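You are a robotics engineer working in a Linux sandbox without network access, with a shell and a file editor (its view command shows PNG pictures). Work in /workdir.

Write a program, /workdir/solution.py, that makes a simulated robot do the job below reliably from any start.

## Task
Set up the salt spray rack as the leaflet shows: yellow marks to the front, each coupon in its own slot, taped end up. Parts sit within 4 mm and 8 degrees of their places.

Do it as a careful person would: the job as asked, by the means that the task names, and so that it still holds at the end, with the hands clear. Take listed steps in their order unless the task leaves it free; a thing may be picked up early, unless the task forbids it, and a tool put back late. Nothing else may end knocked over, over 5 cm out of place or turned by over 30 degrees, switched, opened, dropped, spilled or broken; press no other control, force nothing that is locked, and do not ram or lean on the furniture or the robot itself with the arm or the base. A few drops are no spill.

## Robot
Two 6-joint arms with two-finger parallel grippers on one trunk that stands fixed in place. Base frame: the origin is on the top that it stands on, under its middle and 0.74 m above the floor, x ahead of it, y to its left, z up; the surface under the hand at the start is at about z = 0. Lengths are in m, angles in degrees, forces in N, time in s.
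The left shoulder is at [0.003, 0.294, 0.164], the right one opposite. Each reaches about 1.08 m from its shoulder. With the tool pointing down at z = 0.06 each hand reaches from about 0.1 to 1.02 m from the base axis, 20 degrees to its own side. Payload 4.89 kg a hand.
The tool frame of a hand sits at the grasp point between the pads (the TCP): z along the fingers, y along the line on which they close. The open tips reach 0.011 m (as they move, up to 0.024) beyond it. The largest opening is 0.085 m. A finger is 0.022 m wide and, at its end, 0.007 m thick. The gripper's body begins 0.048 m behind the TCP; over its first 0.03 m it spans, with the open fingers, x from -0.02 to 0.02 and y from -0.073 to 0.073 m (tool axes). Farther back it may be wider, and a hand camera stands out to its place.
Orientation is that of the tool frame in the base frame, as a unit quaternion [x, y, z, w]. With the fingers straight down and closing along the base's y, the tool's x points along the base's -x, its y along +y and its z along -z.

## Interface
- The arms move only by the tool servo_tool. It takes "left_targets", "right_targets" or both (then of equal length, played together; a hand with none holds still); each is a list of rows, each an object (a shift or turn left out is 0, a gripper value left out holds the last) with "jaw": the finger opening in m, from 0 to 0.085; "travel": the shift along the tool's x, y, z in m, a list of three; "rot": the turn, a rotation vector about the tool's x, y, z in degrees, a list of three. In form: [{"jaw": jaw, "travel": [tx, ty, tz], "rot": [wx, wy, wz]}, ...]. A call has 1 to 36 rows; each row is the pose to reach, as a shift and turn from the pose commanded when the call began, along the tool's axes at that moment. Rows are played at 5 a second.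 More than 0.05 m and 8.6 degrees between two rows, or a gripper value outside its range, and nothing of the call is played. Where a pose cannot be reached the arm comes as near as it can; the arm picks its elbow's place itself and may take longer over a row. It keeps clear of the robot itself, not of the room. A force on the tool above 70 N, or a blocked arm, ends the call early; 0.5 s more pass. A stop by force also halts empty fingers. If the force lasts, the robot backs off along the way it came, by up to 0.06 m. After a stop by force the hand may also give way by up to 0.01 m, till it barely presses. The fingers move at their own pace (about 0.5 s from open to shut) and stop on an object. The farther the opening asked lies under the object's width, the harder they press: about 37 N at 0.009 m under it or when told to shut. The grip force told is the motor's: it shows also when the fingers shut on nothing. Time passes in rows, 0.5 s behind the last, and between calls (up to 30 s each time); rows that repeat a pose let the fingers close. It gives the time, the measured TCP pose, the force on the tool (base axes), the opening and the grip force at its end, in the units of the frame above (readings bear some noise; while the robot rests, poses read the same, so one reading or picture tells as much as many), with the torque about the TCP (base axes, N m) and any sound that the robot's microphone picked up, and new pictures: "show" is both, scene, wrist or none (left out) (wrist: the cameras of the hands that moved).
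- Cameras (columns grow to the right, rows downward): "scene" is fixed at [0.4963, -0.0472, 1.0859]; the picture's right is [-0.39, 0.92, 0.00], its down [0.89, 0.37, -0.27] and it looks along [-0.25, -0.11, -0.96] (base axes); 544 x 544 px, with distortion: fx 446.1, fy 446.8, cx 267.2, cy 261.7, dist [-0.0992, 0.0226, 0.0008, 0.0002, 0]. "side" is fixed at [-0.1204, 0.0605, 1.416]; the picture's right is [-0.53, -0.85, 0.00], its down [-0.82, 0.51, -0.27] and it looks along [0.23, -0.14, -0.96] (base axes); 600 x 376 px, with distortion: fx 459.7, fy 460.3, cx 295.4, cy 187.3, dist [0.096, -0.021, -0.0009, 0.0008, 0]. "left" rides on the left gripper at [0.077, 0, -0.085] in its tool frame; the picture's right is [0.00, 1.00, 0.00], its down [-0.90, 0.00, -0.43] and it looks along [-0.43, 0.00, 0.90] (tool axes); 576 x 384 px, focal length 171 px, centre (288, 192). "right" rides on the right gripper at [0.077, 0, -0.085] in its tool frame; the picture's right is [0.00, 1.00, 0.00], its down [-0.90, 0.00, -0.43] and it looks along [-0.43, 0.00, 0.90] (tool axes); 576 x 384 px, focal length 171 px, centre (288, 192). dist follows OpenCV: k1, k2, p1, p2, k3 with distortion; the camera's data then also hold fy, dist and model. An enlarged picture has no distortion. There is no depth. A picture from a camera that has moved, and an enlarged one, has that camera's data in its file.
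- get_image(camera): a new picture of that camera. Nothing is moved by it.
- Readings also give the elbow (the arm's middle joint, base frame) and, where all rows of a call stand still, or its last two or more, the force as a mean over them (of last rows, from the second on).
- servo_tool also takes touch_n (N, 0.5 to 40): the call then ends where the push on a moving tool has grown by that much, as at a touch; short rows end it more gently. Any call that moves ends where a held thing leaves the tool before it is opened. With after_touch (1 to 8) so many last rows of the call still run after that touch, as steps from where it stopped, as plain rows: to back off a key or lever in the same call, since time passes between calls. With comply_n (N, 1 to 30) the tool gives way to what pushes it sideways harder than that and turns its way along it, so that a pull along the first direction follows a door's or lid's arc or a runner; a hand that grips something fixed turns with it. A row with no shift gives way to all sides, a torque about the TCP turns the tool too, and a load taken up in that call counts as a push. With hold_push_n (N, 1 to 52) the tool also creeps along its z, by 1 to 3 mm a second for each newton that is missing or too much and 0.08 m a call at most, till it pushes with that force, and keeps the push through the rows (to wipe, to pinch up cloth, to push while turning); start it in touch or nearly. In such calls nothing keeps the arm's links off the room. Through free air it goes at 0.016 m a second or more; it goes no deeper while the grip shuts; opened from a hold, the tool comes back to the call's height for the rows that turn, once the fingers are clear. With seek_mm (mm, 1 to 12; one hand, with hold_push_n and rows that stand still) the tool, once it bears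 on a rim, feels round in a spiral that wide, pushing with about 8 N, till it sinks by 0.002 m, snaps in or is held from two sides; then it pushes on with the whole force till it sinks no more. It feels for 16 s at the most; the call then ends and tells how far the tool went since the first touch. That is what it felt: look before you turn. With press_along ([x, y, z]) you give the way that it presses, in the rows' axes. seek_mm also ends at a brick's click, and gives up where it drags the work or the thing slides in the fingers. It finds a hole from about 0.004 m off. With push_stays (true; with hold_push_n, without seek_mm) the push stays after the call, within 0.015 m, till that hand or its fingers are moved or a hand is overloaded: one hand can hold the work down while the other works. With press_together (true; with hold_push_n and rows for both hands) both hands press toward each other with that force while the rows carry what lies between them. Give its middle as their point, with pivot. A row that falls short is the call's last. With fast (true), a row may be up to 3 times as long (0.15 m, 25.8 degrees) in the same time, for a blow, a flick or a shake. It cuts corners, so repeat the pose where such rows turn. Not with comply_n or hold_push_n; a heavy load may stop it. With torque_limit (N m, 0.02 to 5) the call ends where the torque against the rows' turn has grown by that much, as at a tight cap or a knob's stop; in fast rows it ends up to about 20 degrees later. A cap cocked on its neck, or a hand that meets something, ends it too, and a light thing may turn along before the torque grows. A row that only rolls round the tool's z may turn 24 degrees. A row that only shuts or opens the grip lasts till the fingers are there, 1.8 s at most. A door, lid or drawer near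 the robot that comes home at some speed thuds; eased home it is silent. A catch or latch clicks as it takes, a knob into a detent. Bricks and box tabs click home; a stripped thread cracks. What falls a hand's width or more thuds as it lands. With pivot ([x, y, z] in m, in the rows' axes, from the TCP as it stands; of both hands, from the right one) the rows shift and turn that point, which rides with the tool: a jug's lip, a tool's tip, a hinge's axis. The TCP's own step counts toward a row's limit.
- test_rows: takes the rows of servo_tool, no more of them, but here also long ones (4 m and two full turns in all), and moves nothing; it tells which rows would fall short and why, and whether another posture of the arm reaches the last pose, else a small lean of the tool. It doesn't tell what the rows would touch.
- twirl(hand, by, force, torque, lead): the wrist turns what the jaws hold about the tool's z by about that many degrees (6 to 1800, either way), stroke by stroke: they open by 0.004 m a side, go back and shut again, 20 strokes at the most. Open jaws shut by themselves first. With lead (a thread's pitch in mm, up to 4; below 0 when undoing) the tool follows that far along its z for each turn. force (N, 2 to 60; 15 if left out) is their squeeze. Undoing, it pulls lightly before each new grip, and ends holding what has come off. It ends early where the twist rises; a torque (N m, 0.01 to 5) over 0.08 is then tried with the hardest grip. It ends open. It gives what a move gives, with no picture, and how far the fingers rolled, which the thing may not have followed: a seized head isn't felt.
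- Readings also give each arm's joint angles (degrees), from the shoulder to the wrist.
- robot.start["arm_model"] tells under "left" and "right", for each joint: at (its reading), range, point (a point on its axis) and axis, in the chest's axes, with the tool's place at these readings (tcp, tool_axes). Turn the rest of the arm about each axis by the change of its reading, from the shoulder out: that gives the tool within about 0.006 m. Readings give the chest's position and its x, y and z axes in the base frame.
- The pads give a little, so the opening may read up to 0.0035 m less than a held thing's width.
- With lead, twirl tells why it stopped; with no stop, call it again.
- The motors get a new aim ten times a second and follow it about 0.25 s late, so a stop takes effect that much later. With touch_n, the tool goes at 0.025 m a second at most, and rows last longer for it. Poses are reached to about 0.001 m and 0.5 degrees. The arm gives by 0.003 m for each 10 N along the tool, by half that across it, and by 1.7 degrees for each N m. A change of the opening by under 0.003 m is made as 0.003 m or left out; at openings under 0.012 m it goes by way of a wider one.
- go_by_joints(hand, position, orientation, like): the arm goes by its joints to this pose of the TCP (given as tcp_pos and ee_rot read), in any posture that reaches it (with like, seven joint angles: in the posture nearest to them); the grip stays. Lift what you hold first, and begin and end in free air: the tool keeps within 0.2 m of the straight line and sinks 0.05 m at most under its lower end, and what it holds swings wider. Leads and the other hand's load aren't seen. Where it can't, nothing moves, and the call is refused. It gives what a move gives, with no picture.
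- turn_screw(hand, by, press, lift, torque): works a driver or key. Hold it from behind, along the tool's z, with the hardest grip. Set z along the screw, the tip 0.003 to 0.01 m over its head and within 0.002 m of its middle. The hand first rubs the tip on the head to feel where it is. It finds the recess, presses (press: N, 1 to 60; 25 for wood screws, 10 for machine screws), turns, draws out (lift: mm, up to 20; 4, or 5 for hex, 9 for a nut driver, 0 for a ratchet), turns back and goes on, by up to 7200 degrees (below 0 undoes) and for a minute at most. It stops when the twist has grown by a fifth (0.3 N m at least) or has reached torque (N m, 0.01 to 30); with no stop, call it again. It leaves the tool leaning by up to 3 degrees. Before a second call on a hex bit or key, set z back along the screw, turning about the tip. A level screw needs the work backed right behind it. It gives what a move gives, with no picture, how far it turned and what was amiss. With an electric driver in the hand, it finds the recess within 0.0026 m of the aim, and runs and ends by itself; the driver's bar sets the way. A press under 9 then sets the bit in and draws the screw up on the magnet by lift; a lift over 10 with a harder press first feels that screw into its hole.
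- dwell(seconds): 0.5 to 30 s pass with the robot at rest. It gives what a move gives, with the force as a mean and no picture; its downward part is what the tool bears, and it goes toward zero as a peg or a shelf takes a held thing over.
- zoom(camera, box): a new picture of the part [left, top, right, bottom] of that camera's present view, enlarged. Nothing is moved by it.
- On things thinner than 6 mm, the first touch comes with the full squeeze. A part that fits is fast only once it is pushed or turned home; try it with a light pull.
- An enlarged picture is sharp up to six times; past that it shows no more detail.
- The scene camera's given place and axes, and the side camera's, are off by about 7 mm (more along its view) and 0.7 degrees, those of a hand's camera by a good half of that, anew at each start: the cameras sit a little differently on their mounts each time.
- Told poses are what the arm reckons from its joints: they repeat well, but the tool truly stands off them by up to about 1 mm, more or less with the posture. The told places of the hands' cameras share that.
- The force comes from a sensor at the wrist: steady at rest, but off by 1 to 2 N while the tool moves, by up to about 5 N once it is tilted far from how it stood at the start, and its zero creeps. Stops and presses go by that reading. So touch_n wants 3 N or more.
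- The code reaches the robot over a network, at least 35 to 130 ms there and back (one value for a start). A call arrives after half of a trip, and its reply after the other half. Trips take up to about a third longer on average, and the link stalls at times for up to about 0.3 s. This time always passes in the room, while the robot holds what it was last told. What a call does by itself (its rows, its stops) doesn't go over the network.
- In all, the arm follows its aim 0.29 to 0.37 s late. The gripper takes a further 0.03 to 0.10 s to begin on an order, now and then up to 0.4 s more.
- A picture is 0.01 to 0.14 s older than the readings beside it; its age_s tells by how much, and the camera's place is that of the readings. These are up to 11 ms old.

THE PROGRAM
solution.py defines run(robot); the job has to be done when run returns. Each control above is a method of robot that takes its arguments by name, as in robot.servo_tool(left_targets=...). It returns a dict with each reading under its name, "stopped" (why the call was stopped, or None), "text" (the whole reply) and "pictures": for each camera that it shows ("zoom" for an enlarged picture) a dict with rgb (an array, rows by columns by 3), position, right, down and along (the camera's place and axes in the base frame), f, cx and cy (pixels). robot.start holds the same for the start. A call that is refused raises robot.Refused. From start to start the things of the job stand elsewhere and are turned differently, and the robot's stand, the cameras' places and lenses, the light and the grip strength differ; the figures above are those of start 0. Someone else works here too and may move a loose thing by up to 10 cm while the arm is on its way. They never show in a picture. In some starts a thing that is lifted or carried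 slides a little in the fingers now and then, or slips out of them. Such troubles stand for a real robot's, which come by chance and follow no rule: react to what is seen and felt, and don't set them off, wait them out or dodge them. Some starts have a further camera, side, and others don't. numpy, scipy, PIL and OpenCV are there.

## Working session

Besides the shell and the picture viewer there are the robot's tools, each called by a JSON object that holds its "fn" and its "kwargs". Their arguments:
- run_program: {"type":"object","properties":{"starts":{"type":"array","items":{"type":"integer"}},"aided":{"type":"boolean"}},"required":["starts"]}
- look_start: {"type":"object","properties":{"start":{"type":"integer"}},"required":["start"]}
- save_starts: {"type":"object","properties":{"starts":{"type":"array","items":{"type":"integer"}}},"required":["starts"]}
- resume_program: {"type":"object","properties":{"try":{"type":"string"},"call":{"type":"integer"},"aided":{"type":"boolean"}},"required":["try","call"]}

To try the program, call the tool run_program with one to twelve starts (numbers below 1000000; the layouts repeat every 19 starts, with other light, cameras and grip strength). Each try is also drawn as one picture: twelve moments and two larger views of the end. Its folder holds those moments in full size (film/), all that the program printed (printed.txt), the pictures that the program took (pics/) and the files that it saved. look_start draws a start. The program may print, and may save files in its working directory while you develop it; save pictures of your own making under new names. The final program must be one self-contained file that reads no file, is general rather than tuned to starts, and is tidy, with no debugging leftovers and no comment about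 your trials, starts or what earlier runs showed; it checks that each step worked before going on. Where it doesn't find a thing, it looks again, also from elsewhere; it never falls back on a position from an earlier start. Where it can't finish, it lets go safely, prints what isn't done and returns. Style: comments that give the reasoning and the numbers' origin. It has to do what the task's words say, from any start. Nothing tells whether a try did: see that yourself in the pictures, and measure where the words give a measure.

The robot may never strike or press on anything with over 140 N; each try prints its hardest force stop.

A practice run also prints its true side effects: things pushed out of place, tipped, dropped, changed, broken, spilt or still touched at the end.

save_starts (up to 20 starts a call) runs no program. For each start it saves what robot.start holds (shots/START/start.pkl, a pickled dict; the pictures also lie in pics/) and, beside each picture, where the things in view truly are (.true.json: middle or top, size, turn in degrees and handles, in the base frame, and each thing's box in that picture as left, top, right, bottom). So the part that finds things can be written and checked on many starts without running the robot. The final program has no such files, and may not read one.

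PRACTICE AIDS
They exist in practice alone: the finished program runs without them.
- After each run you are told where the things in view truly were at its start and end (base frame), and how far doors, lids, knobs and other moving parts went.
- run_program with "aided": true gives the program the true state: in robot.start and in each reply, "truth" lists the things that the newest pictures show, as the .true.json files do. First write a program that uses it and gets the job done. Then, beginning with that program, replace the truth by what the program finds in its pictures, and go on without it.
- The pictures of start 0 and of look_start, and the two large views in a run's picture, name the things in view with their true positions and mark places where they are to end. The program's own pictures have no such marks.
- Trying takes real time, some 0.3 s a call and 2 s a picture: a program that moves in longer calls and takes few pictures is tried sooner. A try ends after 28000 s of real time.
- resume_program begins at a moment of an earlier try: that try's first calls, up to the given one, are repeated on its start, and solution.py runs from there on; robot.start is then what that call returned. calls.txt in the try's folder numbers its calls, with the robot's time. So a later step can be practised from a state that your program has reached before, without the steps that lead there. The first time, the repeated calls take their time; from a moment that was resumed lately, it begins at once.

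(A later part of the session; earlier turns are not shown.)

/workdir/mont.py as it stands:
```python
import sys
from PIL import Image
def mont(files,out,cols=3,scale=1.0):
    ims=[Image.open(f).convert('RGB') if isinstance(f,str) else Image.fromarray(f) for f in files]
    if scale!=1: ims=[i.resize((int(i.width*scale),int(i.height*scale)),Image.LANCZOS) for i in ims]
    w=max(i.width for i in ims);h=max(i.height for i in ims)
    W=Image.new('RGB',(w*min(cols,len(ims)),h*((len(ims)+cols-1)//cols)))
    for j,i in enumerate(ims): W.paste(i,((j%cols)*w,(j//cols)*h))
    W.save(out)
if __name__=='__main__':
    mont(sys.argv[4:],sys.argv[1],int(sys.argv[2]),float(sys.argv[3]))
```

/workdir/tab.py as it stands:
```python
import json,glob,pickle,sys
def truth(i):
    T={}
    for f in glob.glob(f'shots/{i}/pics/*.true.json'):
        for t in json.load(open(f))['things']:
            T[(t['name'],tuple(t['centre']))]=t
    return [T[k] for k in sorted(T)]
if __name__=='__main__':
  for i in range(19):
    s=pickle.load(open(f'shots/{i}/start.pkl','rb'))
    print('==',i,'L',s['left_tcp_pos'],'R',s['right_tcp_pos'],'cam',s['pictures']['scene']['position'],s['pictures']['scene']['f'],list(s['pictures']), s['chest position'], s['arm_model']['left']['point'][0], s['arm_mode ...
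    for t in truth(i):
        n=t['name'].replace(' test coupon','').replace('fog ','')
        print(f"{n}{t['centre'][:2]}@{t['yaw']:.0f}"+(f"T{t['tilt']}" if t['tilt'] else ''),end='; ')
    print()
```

```bash
cd /workdir && cat src/40_parts.py fake.py devtail.py
```

```text
# ------------------------------------------------------------------ the things
# Sizes were measured in close pictures. Each thing's frame has its origin in the
# middle of its foot and z up; the front of base and comb (yellow mark) is -y.
PLAY = 0.01  # the jaws open this much wider than what they are to hold
ALL_ROUND = range(-165, 181, 15)
ACROSS = [turn("z", 90), turn("z", -90)]
# Leaning by about 40 degrees, the hand's camera sees a long part end on, which tells little.
END_ON = range(25, 55)


class Grasp:
    """The tool's pose in a part's frame, for pads that reach `depth` past the origin of F.

    The jaws close along F's y. `pitch` leans the hand about that line, away from
    F's z. To `skim` is to go on down until the fingertips touch what the part lies on."""

    def __init__(self, F, width, pitch, depth, cost=0.0, skim=False):
        self.T = F @ turn("y", pitch) @ DOWN @ shift(z=depth - tip_reach(width))
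        self.width, self.cost, self.skim = width, cost + abs(pitch) / 30, skim

    def suits(self, solids):
        """Whether the open hand can come in without meeting the part itself."""
        path = np.array([self.T @ shift(z=-d) for d in (0, 0.01, 0.02, 0.04)])
        return clearance(solids, *carried(path, hand_spheres(min(self.width + PLAY, OPEN)))).min() > 0.002


def corner_grasp(F, width, pitch, cost=0.0, skim=False):
    """A grasp that puts the pads' lowest corner level with F's origin (they are 22 mm wide)."""
    p = np.radians(pitch)
    return Grasp(F @ shift(z=0.004 * np.cos(p) + 0.011 * abs(np.sin(p))), width, pitch, 0.004, cost, skim)


def shy_grasps(z, width):
    """Grasps of an upright part, z up, with the pads drawn back from its far side, for where that has no room."""
    return [Grasp(shift(0, np.sign(pitch) * back, z) @ ACROSS[0], width, pitch, 0.008, cost + 2 * (pitch in END_ON))
            for back, cost in ((0.004, 2), (0.007, 3)) for pitch in range(-50, 51, 10) if pitch]


class Kind:
    """`spheres` are its shape while it is carried, `alike` the turns about z that leave
    it the same, `rests` the ways in which it can be put down, and `falls` others that it may fall into."""

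    def __init__(self, name, look, solids=None, spheres=(), grasps=(), alike=(0,), rests=(), falls=()):
        self.name, self.look, self.solids = name, look, solids or look.solids
        self.spheres, self.grasps = np.array(spheres), sorted(grasps, key=lambda g: g.cost)
        self.grasps = [grasp for grasp in self.grasps if grasp.suits(self.solids)]
        self.alike = np.array([turn("z", a) for a in alike])
        self.round = len(alike) > 2
        self.rests = [shift(z=-apply(T, look.corners)[:, 2].min()) @ T for T in rests]
        self.lies = [*rests, *falls]


class Thing:
    """T is where it was last seen; unless `known`, it may be somewhere else by now."""

    def __init__(self, kind):
        self.kind, self.name = kind, kind.name
        self.T, self.known = None, False

    @property
    def look(self):
        return self.kind.look

    def solids(self):
        return [s.moved(self.T) for s in self.kind.solids]

    def middle(self):
        return apply(self.T, self.look.centre)

    def points(self):
        return apply(self.T, self.look.spot[:40])


def painted(paint, *solids):
    return [Block(s, paint) for s in solids]


POCKET_X, SOCKET_X, PLATE_Z = 0.044, 0.125, 0.018
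_POCKETS = [box(x - 0.0335, x + 0.0335, -0.0545, 0.0545, 0.016, 0.025) for x in (-POCKET_X, POCKET_X)]
_SOCKETS = [drum(0.0215, 0.016, 0.034, x) for x in (-SOCKET_X, SOCKET_X)]
# The plate's edges are rounded, so its outline is a little smaller than the plate.
BASE = Kind("base", Look(0.008, *painted("grey", box(-0.1546, 0.1546, -0.0646, 0.0646, 0, 0.0172), *_POCKETS, *_SOCKETS),
                         *painted("grey", *[drum(0.0168, 0.0341, 0.0341, x) for x in (-SOCKET_X, SOCKET_X)]),
                         Block(box(-0.1505, 0.1505, -0.0634, -0.0576, 0.0183, 0.0183), "yellow")),
            [box(-0.155, 0.155, -0.065, 0.065, 0, PLATE_Z), *_POCKETS, *_SOCKETS])
HOLDERS, HOLDER_DEPTH = [shift(x, y, 0.004) for x in (-0.082, 0, 0.082) for y in (-0.034, 0.034)], 0.016
STAND = Kind("stand", Look(0.008, *painted("beige", box(-0.115, 0.115, -0.05, 0.05, 0, 0.004), *[
    box(-0.0312, 0.0312, -0.0073, 0.0073, -0.001, 0.0158).moved(T) for T in HOLDERS])))
REST = Kind("rest", Look(0.006, Block(box(-0.065, 0.065, -0.022, 0.022, 0, 0.034), "beige")))
# The leaflet leans back by 30 degrees over its foot plate and prop.
_SHEET = shift(0, -0.0965, 0.003) @ turn("x", -30)
LEAFLET = Kind("leaflet", Look(0.012, Block(box(-0.21, 0.21, 0, 0.002, 0, 0.3).moved(_SHEET), "white")),
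               [box(-0.21, 0.21, 0, 0.05, 0, 0.3, 0.001).moved(_SHEET),
                box(-0.21, 0.21, -0.097, 0.097, 0, 0.004, 0.001), box(-0.21, 0.21, 0.02, 0.097, 0, 0.2, 0.001)])

# A comb is held across its width, the pads 3.5 mm over the pocket's rim. The other grasps
# are for one that has tumbled, which is stood on its end and then taken anew.
COMB = Kind(
    "comb",
    Look(0.004, Block(box(-0.029, 0.029, -0.05, 0.05, 0, 0.026), "white"),
         Block(box(-0.02, 0.02, -0.048, -0.04, 0.0263, 0.0263), "yellow"),
         *painted("shade", *[box(-0.0256, 0.0256, y, y + 0.0073, 0.026, 0.026) for y in (-0.03, 0, 0.03)])),
    spheres=[(x, y, 0.013, 0.015) for x in (-0.017, 0.017) for y in (-0.038, -0.013, 0.013, 0.038)],
    grasps=[corner_grasp(shift(0, y, 0.0105) @ F, 0.058, pitch, abs(y) / 0.015)
            for y in (0, -0.015, 0.015, -0.03, 0.03) for F in ACROSS for pitch in range(-45, 46, 15)]
    + [Grasp(shift(0, y, 0.013) @ F, 0.058, pitch, 0.004, 3)
       for y in (-0.03, 0.03) for F in ACROSS for pitch in ALL_ROUND if abs(pitch) >= 45]
    + [Grasp(shift(0, y, 0.013) @ turn("x", a), 0.026, pitch, 0.01, 5)
       for y in (-0.025, 0.025) for a in (-90, 90) for pitch in ALL_ROUND],
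    rests=[turn("x", a) for a in (0, 90, -90)], falls=[turn("y", a) for a in (90, -90, 180)])

# A coupon is held by its edges, else by the tape, so that its test faces stay clean.
# One that lies flat is skimmed off by its edges or its ends.
_COUPON_GRASPS = (
    [Grasp(shift(z=z) @ ACROSS[0], 0.05, pitch, depth, cost + 2 * (pitch in END_ON))
     for z, depth, cost in ((0.059, 0.014, 0), (0.067, 0.008, 1)) for pitch in range(-80, 81, 10)]
    + shy_grasps(0.062, 0.05)
    + [Grasp(shift(z=z) @ ACROSS[0], 0.05, pitch, 0.005, cost + 2 * (pitch in END_ON))
       for z, cost in ((0.058, 3), (0.038, 4), (0.016, 5)) for pitch in ALL_ROUND if abs(pitch) >= 45]
    + [Grasp(shift(x, 0, 0.067), 0.0035, pitch, 0.008, 4 + abs(x) / 0.012)
       for x in (0, -0.014, 0.014) for pitch in range(-60, 61, 15)]
    + [corner_grasp(shift(0, -0.002, z) @ turn("x", 90) @ F, 0.05, pitch, cost, True)
       for z, cost in ((0.056, 4), (0.038, 5), (0.018, 7)) for F in ACROSS for pitch in range(-45, 46, 15)]
    + [corner_grasp(shift(x, -0.002, 0.0375) @ turn("x", 90) @ turn("z", a), 0.075, pitch, 8, True)
       for x in (0, -0.015, 0.015) for a in (0, 180) for pitch in (-30, 0, 30)])
COUPONS = [Kind(
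    paint,
    Look(0.004, Block(box(-0.02485, 0.02485, -0.0015, 0.0015, 0, 0.067), paint),
         Block(box(-0.0251, 0.0251, -0.00176, 0.00176, 0.066, 0.0752), "tape")),
    [box(-0.025, 0.025, -0.0015, 0.0015, 0, 0.075)],
    [(x, 0, z, 0.005) for x in (-0.021, -0.007, 0.007, 0.021) for z in (0.004, 0.02, 0.037, 0.054, 0.071)],
    _COUPON_GRASPS, (0, 180), [turn("x", 90)], [np.eye(4)]) for paint in FINISHES]
# The stand as it is first seen, with a coupon of some finish in each holder.
FULL_STAND = Kind("stand", Look(0.008, *STAND.look.blocks, *[
    Block(block.solid.moved(T), paint) for T in HOLDERS for block, paint in zip(COUPONS[0].look.blocks, ("finish", "tape"))]),
    [box(-0.115, 0.115, -0.05, 0.05, 0, 0.079, 0.005)])

COLLECTOR = Kind(
    "collector", Look(0.004, Block(drum(0.016, 0, 0.0674), "clear"), Block(drum(0.0156, 0.0673, 0.0744), "cap")),
    [drum(0.016, 0, 0.075)], [(0, 0, z, 0.018) for z in (0.014, 0.03, 0.046, 0.062)],
    [Grasp(shift(z=0.058), 0.032, pitch, 0.014, pitch in END_ON) for pitch in range(-45, 46, 15)]
    + shy_grasps(0.062, 0.032)
    + [Grasp(shift(z=z), 0.032, pitch, 0.007, cost + (pitch in END_ON))
       for z, cost in ((0.056, 1), (0.038, 2), (0.016, 3)) for pitch in ALL_ROUND],
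    range(0, 360, 15), [np.eye(4), turn("x", 90)], [turn("x", 180)])

# A funnel is held by the band under its rim, or by the spout if it lies mouth down.
# Lying on band and spout, its axis is 68 degrees from upright.
FUNNEL = Kind(
    "funnel",
    Look(0.004, Block(drum(0.028, 0.03, 0.06), "orange", foot=0.006),
         *painted("orange", drum(0.028, 0.06, 0.072), drum(0.009, 0.0265, 0.03), drum(0.005, 0, 0.029))),
    [drum(0.028, 0.057, 0.072), drum(0.023, 0.049, 0.057), drum(0.017, 0.04, 0.049),
     drum(0.011, 0.027, 0.04), drum(0.005, 0, 0.03)],
    [(0, 0, 0.005, 0.006), (0, 0, 0.022, 0.01), (0, 0, 0.058, 0.031)],
    [Grasp(shift(z=0.066), 0.056, pitch, 0.012) for pitch in ALL_ROUND]
    + [Grasp(shift(z=0.012), 0.01, pitch, 0.003, 4) for pitch in ALL_ROUND if abs(pitch) >= 60],
    range(0, 360, 15), [turn("x", 68)], [np.eye(4), turn("x", 180)])
# a kinematic stand-in for the robot with perfect sight, to check plans without the simulator
from dev import *
import sys,time,os
def go(arg):
    i,seed=arg;G={'__name__':'x'};os.environ['DEVLOG']=f'/workdir/v/fake{i}_{seed}.txt'
    exec(compile(open('solution.py').read(),'solution.py','exec'),G);globals().update({k:v for k,v in G.items() if k not in('start','truth','__name__')})
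    class Fake:
        class Refused(Exception): pass
        def __init__(s,i):
            s.start=start(i);s.st={k:v for k,v in s.start.items() if k not in('pictures','truth')};s.width=None
        def servo_tool(s,**k):
            for h in HANDS:
                if h+'_targets' in k:
                    rows=k[h+'_targets'];assert len(rows)<=36
                    T0=pose(s.st[h+'_tcp_pos'],Rotation.from_quat(s.st[h+'_ee_rot']).as_matrix());last=np.eye(4)
                    for r in rows:
                        D=small([*r.get('travel',(0,0,0)),*np.radians(r.get('rot',(0,0,0)))]);g=gap(last,D);assert g[0]<=.05 and g[1]<=8.6,g;last=D
                        if 'jaw' in r: s.st[h+'_gripper_width']=s.width if s.width and r['jaw']<s.width else r['jaw']
                    T=T0@last;s.st[h+'_tcp_pos']=T[:3,3];s.st[h+'_ee_rot']=Rotation.from_matrix(T[:3,:3]).as_quat();q=solve_arm(h,T)[0]
                    if np.isnan(q).any():
                        lo,hi=G['Q_LOW'].copy(),G['Q_HIGH'].copy();G['Q_LOW']-=4;G['Q_HIGH']+=4;q=solve_arm(h,T)[0];G['Q_LOW'][:]=lo;G['Q_HIGH'][:]=hi;assert not np.isnan(q).any()
                    s.st[h+'_joint angles']=np.insert(q,2,0);s.st['time_s']+=.5+len(rows)*.2
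            return dict(s.st,stopped=None)
        def dwell(s,**k): return dict(s.st,stopped=None)
    f=Fake(i%19);tr=truth(i%19);COLOURS=[k.name for k in COUPONS];W=[(G['_kn'](t['name']),flat(*t['centre'][:2],t['yaw'],t['foot_top_z'][0])) for t in tr]
    cs=[T for n,T in W if n in COLOURS]
    if not any(n=='stand' for n,T in W): W.append(('stand',flat(*np.mean([T[:2,3] for T in cs],0),yaw_of(cs[0]))))
    rest=[T for n,T in W if n=='rest'];tab=TABLES[i%19]
    if i>=100: W,tab=LAYOUT(i)
    def look(s,h,points=None,margin=.015):
        G['_D']['pics'].append(0);c=s.cameras[h];T=s.tool(h)@MOUNT;b=c.part(None if points is None else apply(inv(T),points),margin);z=576/(b[2]-b[0])
        p=dict(f=171*z,cx=(288-b[0])*z,cy=(192-b[1])*z,right=T[:3,0],down=T[:3,1],along=T[:3,2],rgb=np.zeros((384,576,3),'u1'))
        return View(p,c,s.tool(h),arm_solids(h,s.joints(h),[],.01)[:-1]+MAST+arm_solids(other(h),s.joints(other(h)),[],.01))
    Body.look=look;G['table_extent']=lambda v:tab;G['calibrate']=lambda *a:None
    Scene.match=lambda s,t,T,*a,**k:Match(G['_D'].update(score=.7) or .7,T,.7,100);Scene.tell_ends=lambda *a:None;Scene.refit_held=lambda s,t,*a:t.T;Scene.anchor=Scene.review=Camera.whiten=lambda *a:None
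    def find(s,t,*a,**k):
        if t.T is not None and (t.name not in COLOURS or abs(t.T[2,3]-.009)>1e-4): s.put(t,t.T);return True
        for n,T in W:
            if n==t.name and all(not o.known or norm(o.T[:3,3]-T[:3,3])>.001 for o in s.things): s.put(t,T);return True
        return False
    Scene.find=find;Scene.sort_coupons=lambda s,v:(setattr(s.stand,'kind',STAND),[find(s,t) for t in s.lost()])
    pk=Job.pick
    def pick(s,m):
        f.width=m.grasp.width
        return pk(s,m)
    Job.pick=pick;ln=Arms.line
    def line(s,h,T,step=.03,rest=0,touch=None):
        if step==.002: ln(s,h,pose(.007*unit(s.tool(h)[:3,3]-T[:3,3]))@T);return True
        return ln(s,h,T,step,rest,touch)
    Arms.line=line
    if seed: SCRAMBLE(G,seed)
    t=time.time();out=[];G['print']=lambda *a,**k:print(*a,**k) if 'file' in k else out.append(' '.join(map(str,a)))
    G['run'](f);L=open(os.environ['DEVLOG']).read().split('\n')
    picks=' '.join(f"{w[2][:4]}:{w[3][0]}{w[5]}"+('F' if w[7]=='w4' else '')+('D' if 'DETOUR' in w else '') for w in map(str.split,L) if len(w)>6 and w[1]=='pick')
    print(i,seed,f"{time.time()-t:.0f}s {f.st['time_s']:.0f}",picks,dict(Counter(o for o in out if 'set up' not in o)),[l.split()[3] for l in L if 'post_witness' in l],flush=True)
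TABLES=pickle.load(open('tables.pkl','rb'))
def LAYOUT(i):
    rng=np.random.default_rng(i);U=rng.uniform;N=rng.normal
    while True:
        yr=U(-.78,-.52);far=rng.choice([.70,.75,.75,.75]);c=yr+.667;W=[];S=[]
        def add(k,gen,room=.025):
            for _ in range(60):
                T=gen();P=apply(T,np.vstack([k.look.rim,k.look.spot]));P[:,2]=.005
                if min(norm(P[:,:2]-(ARM_FOOT*MIRROR[h])[:2]).min() for h in HANDS)<.1 or norm(P[:,:2]).min()<.065 or P[:,0].min()<-.04: continue
                if k is not LEAFLET and (P[:,0].max()>far-.08 or P[:,1].min()<yr+.08 or P[:,1].max()>yr+1.26): continue
                if any(cv2.pointPolygonTest(h,tuple(map(float,p[:2])),True)>-room for h in S for p in P[::3]): continue
                Q=apply(T,[(a,b,0) for a in(-.21,.21) for b in(-.097,.097)]) if k is LEAFLET else P
                S.append(cv2.convexHull(Q[:,:2].astype('f4')));W.append((k.name,T));return True
            return False
        ok=add(REST,lambda:flat(far-.34,yr+.365,-90)) and add(LEAFLET,lambda:flat(far-.15+N()*.015,c+.04+N()*.07,-91+N()*6),.01)
        ok=ok and add(BASE,lambda:flat(U(.13,.37),c+N()*.06,-90+N()*6 if U()<.6 else U(-180,180)))
        ok=ok and add(STAND,lambda:flat(U(.14,.4),c+.31+N()*.05,-90+U(-38,38)))
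        if not ok: continue
        T=W[-1][1]
        for k,H in zip(rng.permutation(6),HOLDERS): W.append((COUPONS[k].name,T@H))
        if all(add(k,lambda:flat(U(0,.6),U(yr+.13,c+.15),U(-180,180))) for k in (COMB,COMB,COLLECTOR,COLLECTOR,FUNNEL,FUNNEL)):
            return W,np.array([-.05,far,yr,yr+1.335])
def SCRAMBLE(G,seed):
    # after the survey, lays one part down somewhere at random near its way to the rack
    Job=G['Job'];adv=Job.advance;rng=np.random.default_rng(seed);which=rng.integers(12);st={'n':0}
    def advance(s,places):
        if sum(p.filled() for p in s.places)==which and not st['n']:
            st['n']=1;t=[t for t in s.scene.known(*[p.part for p in s.places]) if t.kind is places[0].kind][0];a,b=t.middle(),places[0].goal()[:3,3]
            rests=t.kind.rests+([pose((0,0,.026))@turn('x',180)] if t.kind is COMB else [])
            for _ in range(500):
                X=a+rng.uniform()*(b-a)+rng.normal(0,.04,3);R=rests[rng.integers(len(rests))];T=flat(*X[:2],rng.uniform(0,360))@R
                P=apply(T,t.look.spot)
                if min(x.distance(P).min() for x in s.scene.obstacles(t)+FIXED)>.001 and P[:,0].max()<s.scene.table[1] and P[:,0].min()>s.scene.table[0]: s.scene.put(t,T);G['_say']('SCRAMBLED',t.name,T.round(2).tolist());break
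        return adv(s,places)
    Job.advance=advance
if __name__=='__main__':
    from multiprocessing import Pool
    args=[tuple(map(int,(a+':0').split(':')[:2])) for a in sys.argv[1:]]
    with Pool(2,maxtasksperchild=1) as p: p.map(go,args,1)


# ======================= development only: logging and injected mishaps =======================
import pickle as _pk, time as _tm, traceback as _tb, os as _os
np.set_printoptions(precision=1, suppress=True, linewidth=200)
_D = dict(job=None, depth=0, truth={}, pics=[], t0=_tm.time())
_LOG = open(_os.environ.get('DEVLOG', 'log.txt'), 'w')
def _say(*a):
    j = _D['job']; print(f"{j.state['time_s']:6.1f}", ' ' * _D['depth'], *a, file=_LOG, flush=True)
def _kn(n):
    for k in [c.name for c in COUPONS]:
        if n.startswith(k + ' '): return k
    return [k for k in ('stand', 'comb', 'collector', 'rest', 'funnel', 'base', 'leaflet') if k in n][0]
def _err(t):
    if t.T is None: return 'none'
    s = f"{np.round(t.middle() * 1e3).astype(int).tolist()} tilt {angle(t.T[:3, 2], UP):.0f} yaw {yaw_of(t.T):.0f}"
    c = _D['truth'].get(t.name)
    if c:
        x = min(c, key=lambda x: norm(np.array(x['centre']) - t.middle()))
        s += f" ERR {(t.middle() - x['centre']) * 1e3} true tilt {x['tilt']} yaw {x['yaw']:.0f}"
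    return s
def _wrap(cls, name, before=None, after=None):
    f = getattr(cls, name)
    def g(self, *a, **k):
        if before: _say(name, before(self, *a, **k)); _D['depth'] += 1
        t = _tm.process_time()
        try: r = f(self, *a, **k)
        finally:
            if before: _D['depth'] -= 1
        if after:
            s = after(self, r, *a, **k)
            if s: _say(name, '->', s, f'[{_tm.process_time() - t:.0f}s]' if _tm.process_time() - t > 2 else '')
        return r
    setattr(cls, name, g)
_call = Arms.call
def _call2(self, name, **k):
    q0 = {h: self.joints(h) for h in HANDS}; T0 = {h: self.tool(h) for h in HANDS}
    r = _call(self, name, **k); _D['n'] = _D.get('n', 0) + 1; _D['last'] = (q0, T0, k, r.get('text', ''))
    if r.get('truth'):
        tr = {}
        for x in r['truth']: tr.setdefault(_kn(x['name']), []).append(x)
        _D['truth'] = tr
    if r.get('stopped') and 'as was asked' not in r['stopped']: _say('STOP', r['stopped'], f"call {_D['n']}")
    if 'heard' in r.get('text', ''): _say('HEARD', r['text'].split('heard')[1][:30].split('\n')[0])
    return r
Arms.call = _call2
_look = Body.look
def _look2(self, hand, *a, **k):
    v = _look(self, hand, *a, **k); v.id = len(_D['pics'])
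    p = {n: x for n, x in self.state['pictures']['zoom'].items()}
    if 'rgb' in p and p['rgb'].size > 100: p['jpg'] = cv2.imencode('.jpg', p.pop('rgb'), [1, 97, cv2.IMWRITE_JPEG_SAMPLING_FACTOR, cv2.IMWRITE_JPEG_SAMPLING_FACTOR_444])[1]
    c = self.cameras[hand]
    _D['pics'].append(dict(hand=hand, T=self.tool(hand), w=self.jaw(hand), q={h: self.joints(h) for h in HANDS}, pic=p, truth=_D['truth'], call=_D['n'],
                           cam=(c.error, c.gain), things=[(t.T, t.known) for t in self.scene.things], table=self.scene.table))
    return v
Body.look = _look2
_ids = lambda V: str([getattr(v, 'id', -1) for v in V])
_match = Scene.match
def _match2(self, *a, **k):
    r = _match(self, *a, **k); _D['score'] = r[0]; _D['best'] = max(_D.get('best', 0), r[0]); return r
Scene.match = _match2
def _best():
    b = _D.get('best', 0); _D['best'] = 0; return f'{b:.2f}'
def _cams(j): return ' '.join(f"{h} {np.r_[c.error[:3, 3] * 1e3, rotvec(c.error)]}" for h, c in j.cameras.items())
_wrap(Job, 'survey', lambda s: '', lambda s, r: f"table {s.scene.table.round(3).tolist()} {_cams(s)}\n" + '\n'.join(f'          {t.name} {t.known} {_err(t)}' for t in s.scene.things))
_wrap(Job, 'search', lambda s, t: f"{t.name} call {_D['n']}", lambda s, r, t: f'{r} {_err(t)}')
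_wrap(Job, 'inspect', lambda s, t: t.name, lambda s, r, t: f'{r} {_err(t)}')
_wrap(Job, 'pick', lambda s, m: f"{m.thing.name} {m.hand} cost {m.cost:.1f} g{m.thing.kind.grasps.index(m.grasp)} w{m.grasp.width * 1e3:.0f} lean {angle(m.pick[:3, 2], -UP):.0f}/{angle(m.put[:3, 2], -UP):.0f} {'' if m.place in s.places else 'DETOUR'} call {_D['n']}", lambda s, r, m: '' if r else 'REPLAN')
_wrap(Job, 'put', lambda s, p: f"{p.kind.name} {'' if p in s.places else 'ASIDE'} call {_D['n']}", lambda s, r, p: 'filled' if p.filled() else 'NOT FILLED' if p in s.places else '')
_wrap(Job, 'post_witness', None, lambda s, r: f'{r} {s.tool(other(s.grip.hand))[:3, 3].round(2).tolist()}')
_wrap(Job, 'recover', lambda s: f"call {_D['n']}")
_wrap(Job, 'check', lambda s: '', lambda s, r: f'{r} lost {[t.name for t in s.scene.lost()]}')
_wrap(Planner, 'detour', None, lambda s, r, *p: f'{s.thing.name} {r and round(r.cost, 1)}')
_wrap(Body, 'drive', None, lambda s, r, h, q, d=True: '' if r or not d else f'NO ROUTE {h} {s.joints(h)} {q}')
_wrap(Scene, 'find', None, lambda s, r, t, V, *a, **k: f'{t.name} {r} {_best()} {_ids(V)} {_err(t) if r else ""}')
_wrap(Scene, 'refit', None, lambda s, r, t, V, *a, **k: f"{t.name} {'ok' if r else 'FAILED'} {_D['score']:.2f} {_ids(V)} {_err(t)}" + _best()[:0])
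_review = Scene.review
def _review2(self, V, X):
    k = self.known(); _review(self, V, X); _best()
    g = [t.name for t in k if not t.known]
    if g: _say('GONE', g, _ids(V))
Scene.review = _review2
_held = Scene.refit_held
def _held2(self, t, tool, V):
    _best(); T0 = t.T; T = _held(self, t, tool, V)
    if T is None: _say('held NOT SEEN', _best(), _ids(V)); return T
    t.T = T; d = (t.middle() - apply(T0, t.look.centre)) @ tool[:3, :3] * 1e3
    _say('held', _best(), _ids(V), 'SLID' if norm(d) > 3 else '', d, rotvec(inv(tool) @ T @ inv(T0) @ tool), _err(t).partition('ERR')[2]); return T
Scene.refit_held = _held2
_anchor = Scene.anchor
def _anchor2(self, v, t):
    T = v.told; _anchor(self, v, t); _say('anchor', t.name, f"{_D['score']:.2f}", (v.told[:3, 3] - T[:3, 3]) * 1e3)
Scene.anchor = _anchor2
_judge = Job.judge
def _judge2(self, t, V):
    T = t.T; r = _judge(self, t, V)
    near = [p for p in self.places if p.kind is t.kind and p.ready() and norm(p.rest()[:3, 3] - T[:3, 3]) < .02]
    if near: _say('judge', r, (apply(T, t.look.centre) - apply(near[0].rest(), t.look.centre)) * 1e3, f'{offset(t.kind, T, near[0].rest())[1]:.1f}')
    return r
Job.judge = _judge2
_line = Arms.line
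def _line2(self, hand, T, step=.03, rest=0, touch=None):
    r = _line(self, hand, T, step, rest, touch)
    if touch and (r or step < .003): _say('TOUCH' if step > .003 else 'insert', r, 'short by', f'{norm(self.tool(hand)[:3, 3] - T[:3, 3]) * 1e3:.1f}', f"call {_D['n']}")
    return r
Arms.line = _line2
_init = Trouble.__init__
def _init2(self, m):
    _init(self, m); _say('TROUBLE', m)
    if 'short' in m:
        q0, T0, k, text = _D['last']; j = _D['job']; h = m.split()[1]; rows = k[h + '_targets']
        Q = solve_arm(h, [T0[h] @ small([*r['travel'], *np.radians(r['rot'])]) for r in rows])
        _say('DETAIL', text[:500].replace('\n', ' | '), '\n from', q0, '\n now', j.joints(h), '\n', np.column_stack([Q, j.space(h).gaps(np.nan_to_num(Q)) * 1e3]))
Trouble.__init__ = _init2

def run(robot):
    j = _D['job'] = Job(robot); _D['n'] = 0
    if 'inject' in globals(): inject(j)
    try: j.run()
    except Exception: _tb.print_exc(limit=-4); _say(_tb.format_exc())
    _say('END', f"calls {_D['n']} pics {len(_D['pics'])} cpu {_tm.process_time():.0f} real {_tm.time() - _D['t0']:.0f}")
    if 'DEVLOG' not in _os.environ: _pk.dump(_D['pics'], open('log.pkl', 'wb'))
```

```bash
cd /workdir && for i in 115 127 146 141 138 150 143; do echo == $i; grep "^$i " v/rand1.txt | cut -c1-420; grep -E "NO ROUTE|TROUBLE" v/fake${i}_0.txt | head -4 | cut -c1-220; done; grep -E "NO ROUTE" runs/019*19*/log.txt | head -20
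```

```text
== 115
115 0 132s 431 comb:r2.2 comb:r2.2 red:r0.5 purp:r0.8 red:r1.3 purp:r1.6 red:r1.8 purp:r2.1 red:r2.7 purp:r3.0 red:r3.3 purp:r3.5 red:r4.0 purp:r4.3 red:r4.8 purp:r5.0 blac:r2.9 nick:r3.8 blac:r4.4 blac:r5.9 blac:r6.4 blac:r6.9 blac:r8.1F blac:r8.9 blac:r9.4 blac:r9.9 blac:r11.1 bras:r0.9 gree:r1.1 bras:r1.8 gree:r2.0 bras:r2.8 gree:r3.0 bras:r3.4 gree:r3.6 bras:r4.3 gree:r4.5 gree:r5.2 bras:r5.3 bras:r5.9 gree:r6.0 
  58.0   drive -> NO ROUTE left [-120.   -40.    90.    50.    90.  -154.4] [-98.6 -38.8 129.   67.6  62.2  25.3] 
  58.0   drive -> NO ROUTE left [-120.   -40.    90.    50.    90.  -154.4] [-110.5  -20.    70.    50.    90.  -154.4] 
  60.1   drive -> NO ROUTE left [-120.   -40.    90.    50.    90.  -154.4] [-110.5  -20.    70.    50.    90.  -154.4] 
  60.1   drive -> NO ROUTE left [-120.   -40.    90.    50.    90.  -154.4] [-98.6 -38.8 129.   67.6  62.2  25.3] 
== 127
127 0 36s 211 comb:r2.7 comb:r3.6 purp:r0.5 purp:r1.3 purp:r1.8 red:r1.9 purp:r2.7 red:r2.9 purp:r3.2 red:r3.5 purp:r4.0 red:r4.4 purp:r4.7 red:r5.1 purp:r5.3 red:r5.8 {'Trouble: there is no way to the purple.': 8, 'Trouble: there is no way to the red.': 6, 'Not in place: red, purple, black, nickel, brass, green, collector, collector, funnel, funnel.': 1} []
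 178.7   TROUBLE there is no way to the purple
 181.1   TROUBLE there is no way to the purple
 183.5   TROUBLE there is no way to the purple
 185.9   TROUBLE there is no way to the red
== 146
146 0 56s 253 comb:r2.2 comb:r3.8D comb:r2.4 purp:r6.0F red:r6.2F red:r6.8F purp:r6.8F red:r7.6F purp:r7.8F red:r8.2F purp:r9.0F red:r9.3F purp:r9.7F red:r9.9F red:r10.4F purp:r10.5F red:r10.9F {'Trouble: there is no way to the purple.': 6, 'Trouble: there is no way to the red.': 8, 'Not in place: red, purple, black, nickel, brass, green, collector, collector, funnel, funnel.': 1} []
 113.9   drive -> NO ROUTE left [-120.5  -40.    90.    50.    90.    25.3] [-120.   -40.    90.    50.    90.    25.3] 
 113.9   drive -> NO ROUTE left [-120.5  -40.    90.    50.    90.    25.3] [-90.  -20.   70.   50.   90.   25.3] 
 220.4   TROUBLE there is no way to the purple
 222.8   TROUBLE there is no way to the red
== 141
141 0 44s 302 comb:r1.8 comb:l9.9 comb:l10.4 comb:l12.2 comb:l12.7 comb:l13.9 comb:l14.4 comb:l16.2 comb:l16.7 comb:l17.9 comb:l18.4 comb:l20.2 comb:l20.7 comb:l21.9 comb:l22.4 {'Trouble: there is no way to the comb.': 14, 'Not in place: comb, red, purple, black, nickel, brass, green, collector, collector, funnel, funnel.': 1} []
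 109.4   drive -> NO ROUTE left [ -45.    -0.    50.    50.    90.  -164.9] [ 105.   -20.    70.    50.    90.  -164.9] 
 109.4   drive -> NO ROUTE left [ -45.    -0.    50.    50.    90.  -164.9] [ 105.   -20.    95.    75.    90.  -164.9] 
 211.9   TROUBLE there is no way to the comb
 217.0   TROUBLE there is no way to the comb
== 138
138 0 100s 894 comb:r2.2 {'Trouble: there is no comb that can be taken.': 14, 'Not in place: comb, red, purple, black, nickel, brass, green, collector, collector, funnel, funnel.': 1} []
 104.3   drive -> NO ROUTE left [-120.   -40.    90.    50.    90.  -161.5] [ 105.   -20.    70.    50.    90.  -161.5] 
 104.3   drive -> NO ROUTE left [-120.   -40.    90.    50.    90.  -161.5] [  90.   -20.    70.    50.    90.  -161.5] 
 228.1  TROUBLE there is no comb that can be taken
 235.4   drive -> NO ROUTE right [  6.2 -15.7 119.   67.   89.3 -74.4] [103.1  -2.2 116.4  74.  113.5 -25.3] [2s]
== 150
150 0 29s 512 comb:l2.3 {'Trouble: there is no comb that can be taken.': 14, 'Not in place: comb, red, purple, black, nickel, brass, green, collector, collector, funnel, funnel.': 1} []
 179.2  TROUBLE there is no comb that can be taken
 213.4  TROUBLE there is no comb that can be taken
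 233.9  TROUBLE there is no comb that can be taken
 257.6  TROUBLE there is no comb that can be taken
== 143
143 0 57s 591 comb:l1.8 comb:l1.9 red:r0.6 purp:r0.5 blac:r1.2 nick:r5.4F bras:r0.4 gree:r0.5 coll:r0.3 {'Trouble: there is no collector that can be taken.': 14, 'Not in place: collector, funnel, funnel.': 1} ['True']
  49.2   drive -> NO ROUTE left [-45.  -20.   95.   75.   90.   89.2] [-15.   15.   40.   55.   90.   89.2] 
  81.1   drive -> NO ROUTE left [ 64.7 -19.6  99.6  81.9  84.6 -87.7] [-43.1 -21.  110.6  65.1 106.  135.2] 
  87.0   drive -> NO ROUTE left [  5.7 -20.   70.   50.   90.  -87.7] [-43.1 -21.  110.6  65.1 106.  135.2] 
  87.0   drive -> NO ROUTE left [  5.7 -20.   70.   50.   90.  -87.7] [ -32.8  -43.9  105.5   26.2  121.8 -119.4] 
 106.6   drive -> NO ROUTE right [100.7  28.8  45.9  46.7 101.4  81.8] [-45.    0.   50.   50.   90.   81.8] [3s]
 106.6   drive -> NO ROUTE right [100.7  28.8  45.9  46.7 101.4  81.8] [-30.   15.   40.   55.   90.   81.8] [3s]
 106.6   drive -> NO ROUTE left [ 53.9  47.1  42.4 127.2  99.7 -89. ] [  0. -20.  70.  50.  90. -89.] 
 106.6   drive -> NO ROUTE right [100.7  28.8  45.9  46.7 101.4  81.8] [  0.  -20.   70.   50.   90.   81.8] 
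 106.6   drive -> NO ROUTE left [ 53.9  47.1  42.4 127.2  99.7 -89. ] [  0. -20.  70.  50.  90. -89.] 
 106.6   drive -> NO ROUTE right [100.7  28.8  45.9  46.7 101.4  81.8] [-45.    0.   50.   50.   90.   81.8] [3s]
 106.6   drive -> NO ROUTE right [100.7  28.8  45.9  46.7 101.4  81.8] [-30.   15.   40.   55.   90.   81.8] [3s]
 106.6   drive -> NO ROUTE right [100.7  28.8  45.9  46.7 101.4  81.8] [-30.   15.   40.   55.   90.   81.8] [3s]
 106.6   drive -> NO ROUTE left [ 53.9  47.1  42.4 127.2  99.7 -89. ] [  0. -20.  70.  50.  90. -89.] 
 106.6   drive -> NO ROUTE right [100.7  28.8  45.9  46.7 101.4  81.8] [  0.  -20.   70.   50.   90.   81.8] 
 106.6   drive -> NO ROUTE left [ 53.9  47.1  42.4 127.2  99.7 -89. ] [  0. -20.  70.  50.  90. -89.] 
 106.6   drive -> NO ROUTE right [100.7  28.8  45.9  46.7 101.4  81.8] [-30.   15.   40.   55.   90.   81.8] [3s]
 106.6   drive -> NO ROUTE left [ 53.9  47.1  42.4 127.2  99.7 -89. ] [ -0.6 -40.   90.   50.   90.  -89. ] 
 106.6   drive -> NO ROUTE left [ 53.9  47.1  42.4 127.2  99.7 -89. ] [  0. -40.  90.  50.  90. -89.] 
 106.6   drive -> NO ROUTE right [100.7  28.8  45.9  46.7 101.4  81.8] [  0.  -20.   70.   50.   90.   81.8] 
 106.6   drive -> NO ROUTE left [ 53.9  47.1  42.4 127.2  99.7 -89. ] [  0. -20.  70.  50.  90. -89.] 
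 106.6   drive -> NO ROUTE right [100.7  28.8  45.9  46.7 101.4  81.8] [  0.  -20.   70.   50.   90.   81.8] 
 106.6   drive -> NO ROUTE left [ 53.9  47.1  42.4 127.2  99.7 -89. ] [ -0.6 -40.   90.   50.   90.  -89. ] 
 106.6   drive -> NO ROUTE left [ 53.9  47.1  42.4 127.2  99.7 -89. ] [  0. -40.  90.  50.  90. -89.] 
 106.6   drive -> NO ROUTE left [ 53.9  47.1  42.4 127.2  99.7 -89. ] [  0. -40.  90.  50.  90. -89.] 
```

```bash
cd /workdir && cat dev.py | head -40; cat why.py | head -60; ls runs | tail -5; ls runs/019* | head -30
```

```text
import pickle,numpy as np,cv2,json,glob
from PIL import Image
from scipy.spatial.transform import Rotation as Ro
from mont import mont
from tab import truth
np.set_printoptions(precision=4,suppress=True,linewidth=160)
def start(i): return pickle.load(open(f'/workdir/shots/{i}/start.pkl','rb'))
def proj(p,X):
    X=np.asarray(X,float);d=X-p['position']
    z=d@p['along'];x=d@p['right']/z;y=d@p['down']/z
    if p.get('dist') is not None:
        k1,k2,p1,p2,k3=p['dist'];r=x*x+y*y;g=1+r*(k1+r*(k2+r*k3))
        x,y=x*g+2*p1*x*y+p2*(r+2*x*x),y*g+p1*(r+2*y*y)+2*p2*x*y
    return np.stack([p['cx']+p['f']*x,p['cy']+p.get('fy',p['f'])*y],-1),z
def ortho(p,z=0,x0=-0.25,x1=0.9,y0=-1.0,y1=1.0,res=0.002):
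    xs=np.arange(x1,x0,-res);ys=np.arange(y1,y0,-res)
    X=np.stack(np.broadcast_arrays(xs[:,None],ys[None],z),-1)
    uv,d=proj(p,X);uv[d<0.01]=-9
    return cv2.remap(p['rgb'],uv[...,0].astype('f')-.5,uv[...,1].astype('f')-.5,cv2.INTER_LINEAR)
def loadpic(f):
    p=json.load(open(f.replace('.png','.json')));p={k:(np.array(v) if isinstance(v,list) else v) for k,v in p.items()};p['rgb']=np.array(Image.open(f).convert('RGB'));return p
def plane(p,T,x0,x1,y0,y1,res,grid=0.01):
    xs=np.arange(x0,x1,res);ys=np.arange(y1,y0,-res)
    X=np.stack(np.broadcast_arrays(xs[None],ys[:,None],0.),-1)@T[:3,:3].T+T[:3,3]
    uv,d=proj(p,X);uv[d<0.01]=-9
    im=cv2.remap(p['rgb'],uv[...,0].astype('f')-.5,uv[...,1].astype('f')-.5,cv2.INTER_CUBIC)
    im=np.clip(im*1.5,0,255).astype('u1')
    if grid:
      for x in np.arange(np.ceil(x0/grid),x1/grid)*grid:
        c=int(round((x-x0)/res));im[:8,c:c+1]=(255,255,0);im[::6,c:c+1]=(255,255,0);cv2.putText(im,f'{x*1000:.0f}',(c+2,18),0,.33,(255,255,255))
      for y in np.arange(np.ceil(y0/grid),y1/grid)*grid:
        c=int(round((y1-y)/res));im[c:c+1,:8]=(255,255,0);im[c:c+1,::6]=(255,255,0);cv2.putText(im,f'{y*1000:.0f}',(2,c-2),0,.33,(255,255,255))
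    return im
def loadlog(d):
    L=pickle.load(open(f'/workdir/runs/{d}/log.pkl','rb'))
    return L
def rgb(l): return cv2.imdecode(l['pic']['jpg'],1)
from dev import *
import sys
exec(''.join(open(f'src/{f}.py').read() for f in('10_geom','20_kin','30_solids','40_parts','50_arms','55_plan')))
KINDS={'stand':STAND,'coupon':COUPON,'comb':COMB,'collector':COLLECTOR,'rest':REST,'funnel':FUNNEL,'base':BASE,'leaflet':LEAFLET}
def layout(i):
    W=[];rest=None
    for t in truth(i):
        k=[k for k in KINDS if k in t['name']][0]
        if k=='stand': continue
        W.append(Thing(KINDS[k],flat(*t['centre'][:2],t['yaw'],t['foot_top_z'][0]),t['name'].split()[0] if k=='coupon' else k))
        if k=='rest': rest=t['centre']
    c=[w.T for w in W if w.kind is COUPON];W.append(Thing(STAND,flat(*np.mean([x[:2,3] for x in c],0),yaw_of(c[0]))))
    rest={14:(.36,-.21),10:(.41,-.26)}.get(i,rest)
    return W,(rest[0]+.33,rest[1]+.96,rest[1]-.375)
def table(i,kind,T,gone=(),grasps=None):
    W,walls=layout(i);T=T(W) if callable(T) else T
    sol=[s for w in W if w.name not in gone and norm(w.T[:3,3]-T[:3,3])>.003 for s in w.solids()]
    for h in HANDS:
        out=[]
        for name,g in grasps:
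            for k,a in enumerate(kind.alike):
                A=T@a@g.T;Ts=np.array([A,A@shift(z=-.05),shift(z=.03)@A]);Q=solve_arm(h,Ts)
                if np.isnan(Q).any(): continue
                G=Space(h,g.width+.01,sol,walls).gaps(Q).min(0);out.append((G.min(),name,k,(G*1e3).round().tolist(),Q[0].round().tolist()))
        out.sort(key=lambda o:-o[0])
        for o in out[:3]: print('  ',h,*o[1:])
by=lambda n:(lambda W:[w for w in W if w.name==n][0].T)
if __name__=='__main__':
    CG=[(('e',p),Grasp((0,0,.062),.05,90,p,.013)) for p in range(-70,71,10)]+[(('f',p),Grasp((0,0,.064),.003,0,p,.01)) for p in range(-70,71,10)]
    for i in(2,9,16):
        print(i,'black');table(i,COUPON,by('black'),('red','purple','nickel'),CG)
    slot=lambda x,k:(lambda W:by('base')(W)@shift(x*POCKET_X,.03*k-.0036,.024)@turn('x',-20))
    for i,x,k in((17,-1,1),(17,-1,0),(17,-1,-1),(14,-1,1),(14,-1,0),(14,-1,-1),(14,1,1)):
        print(i,x,k);table(i,COUPON,slot(x,k),(),CG)
    MG=[((a,y,p),comb_grasp(a,y,p)) for a in(-.03,-.015,0,.015,.03) for y in(90,-90) for p in range(-45,46,15)]
    for i in(14,17):
      for x in(-1,1):
        print(i,'comb',x);table(i,COMB,lambda W:by('base')(W)@shift(x*.044,0,.018),('comb',),MG)
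019_start26
019_start27
019_start28
019_start30
019_start31
runs/019_start19:
calls.txt
film
film.png
log.pkl
log.txt
pics
printed.txt
solution.py

runs/019_start26:
calls.txt
film
film.png
log.pkl
log.txt
pics
printed.txt
solution.py

runs/019_start27:
calls.txt
film
film.png
log.pkl
log.txt
pics
printed.txt
solution.py
```

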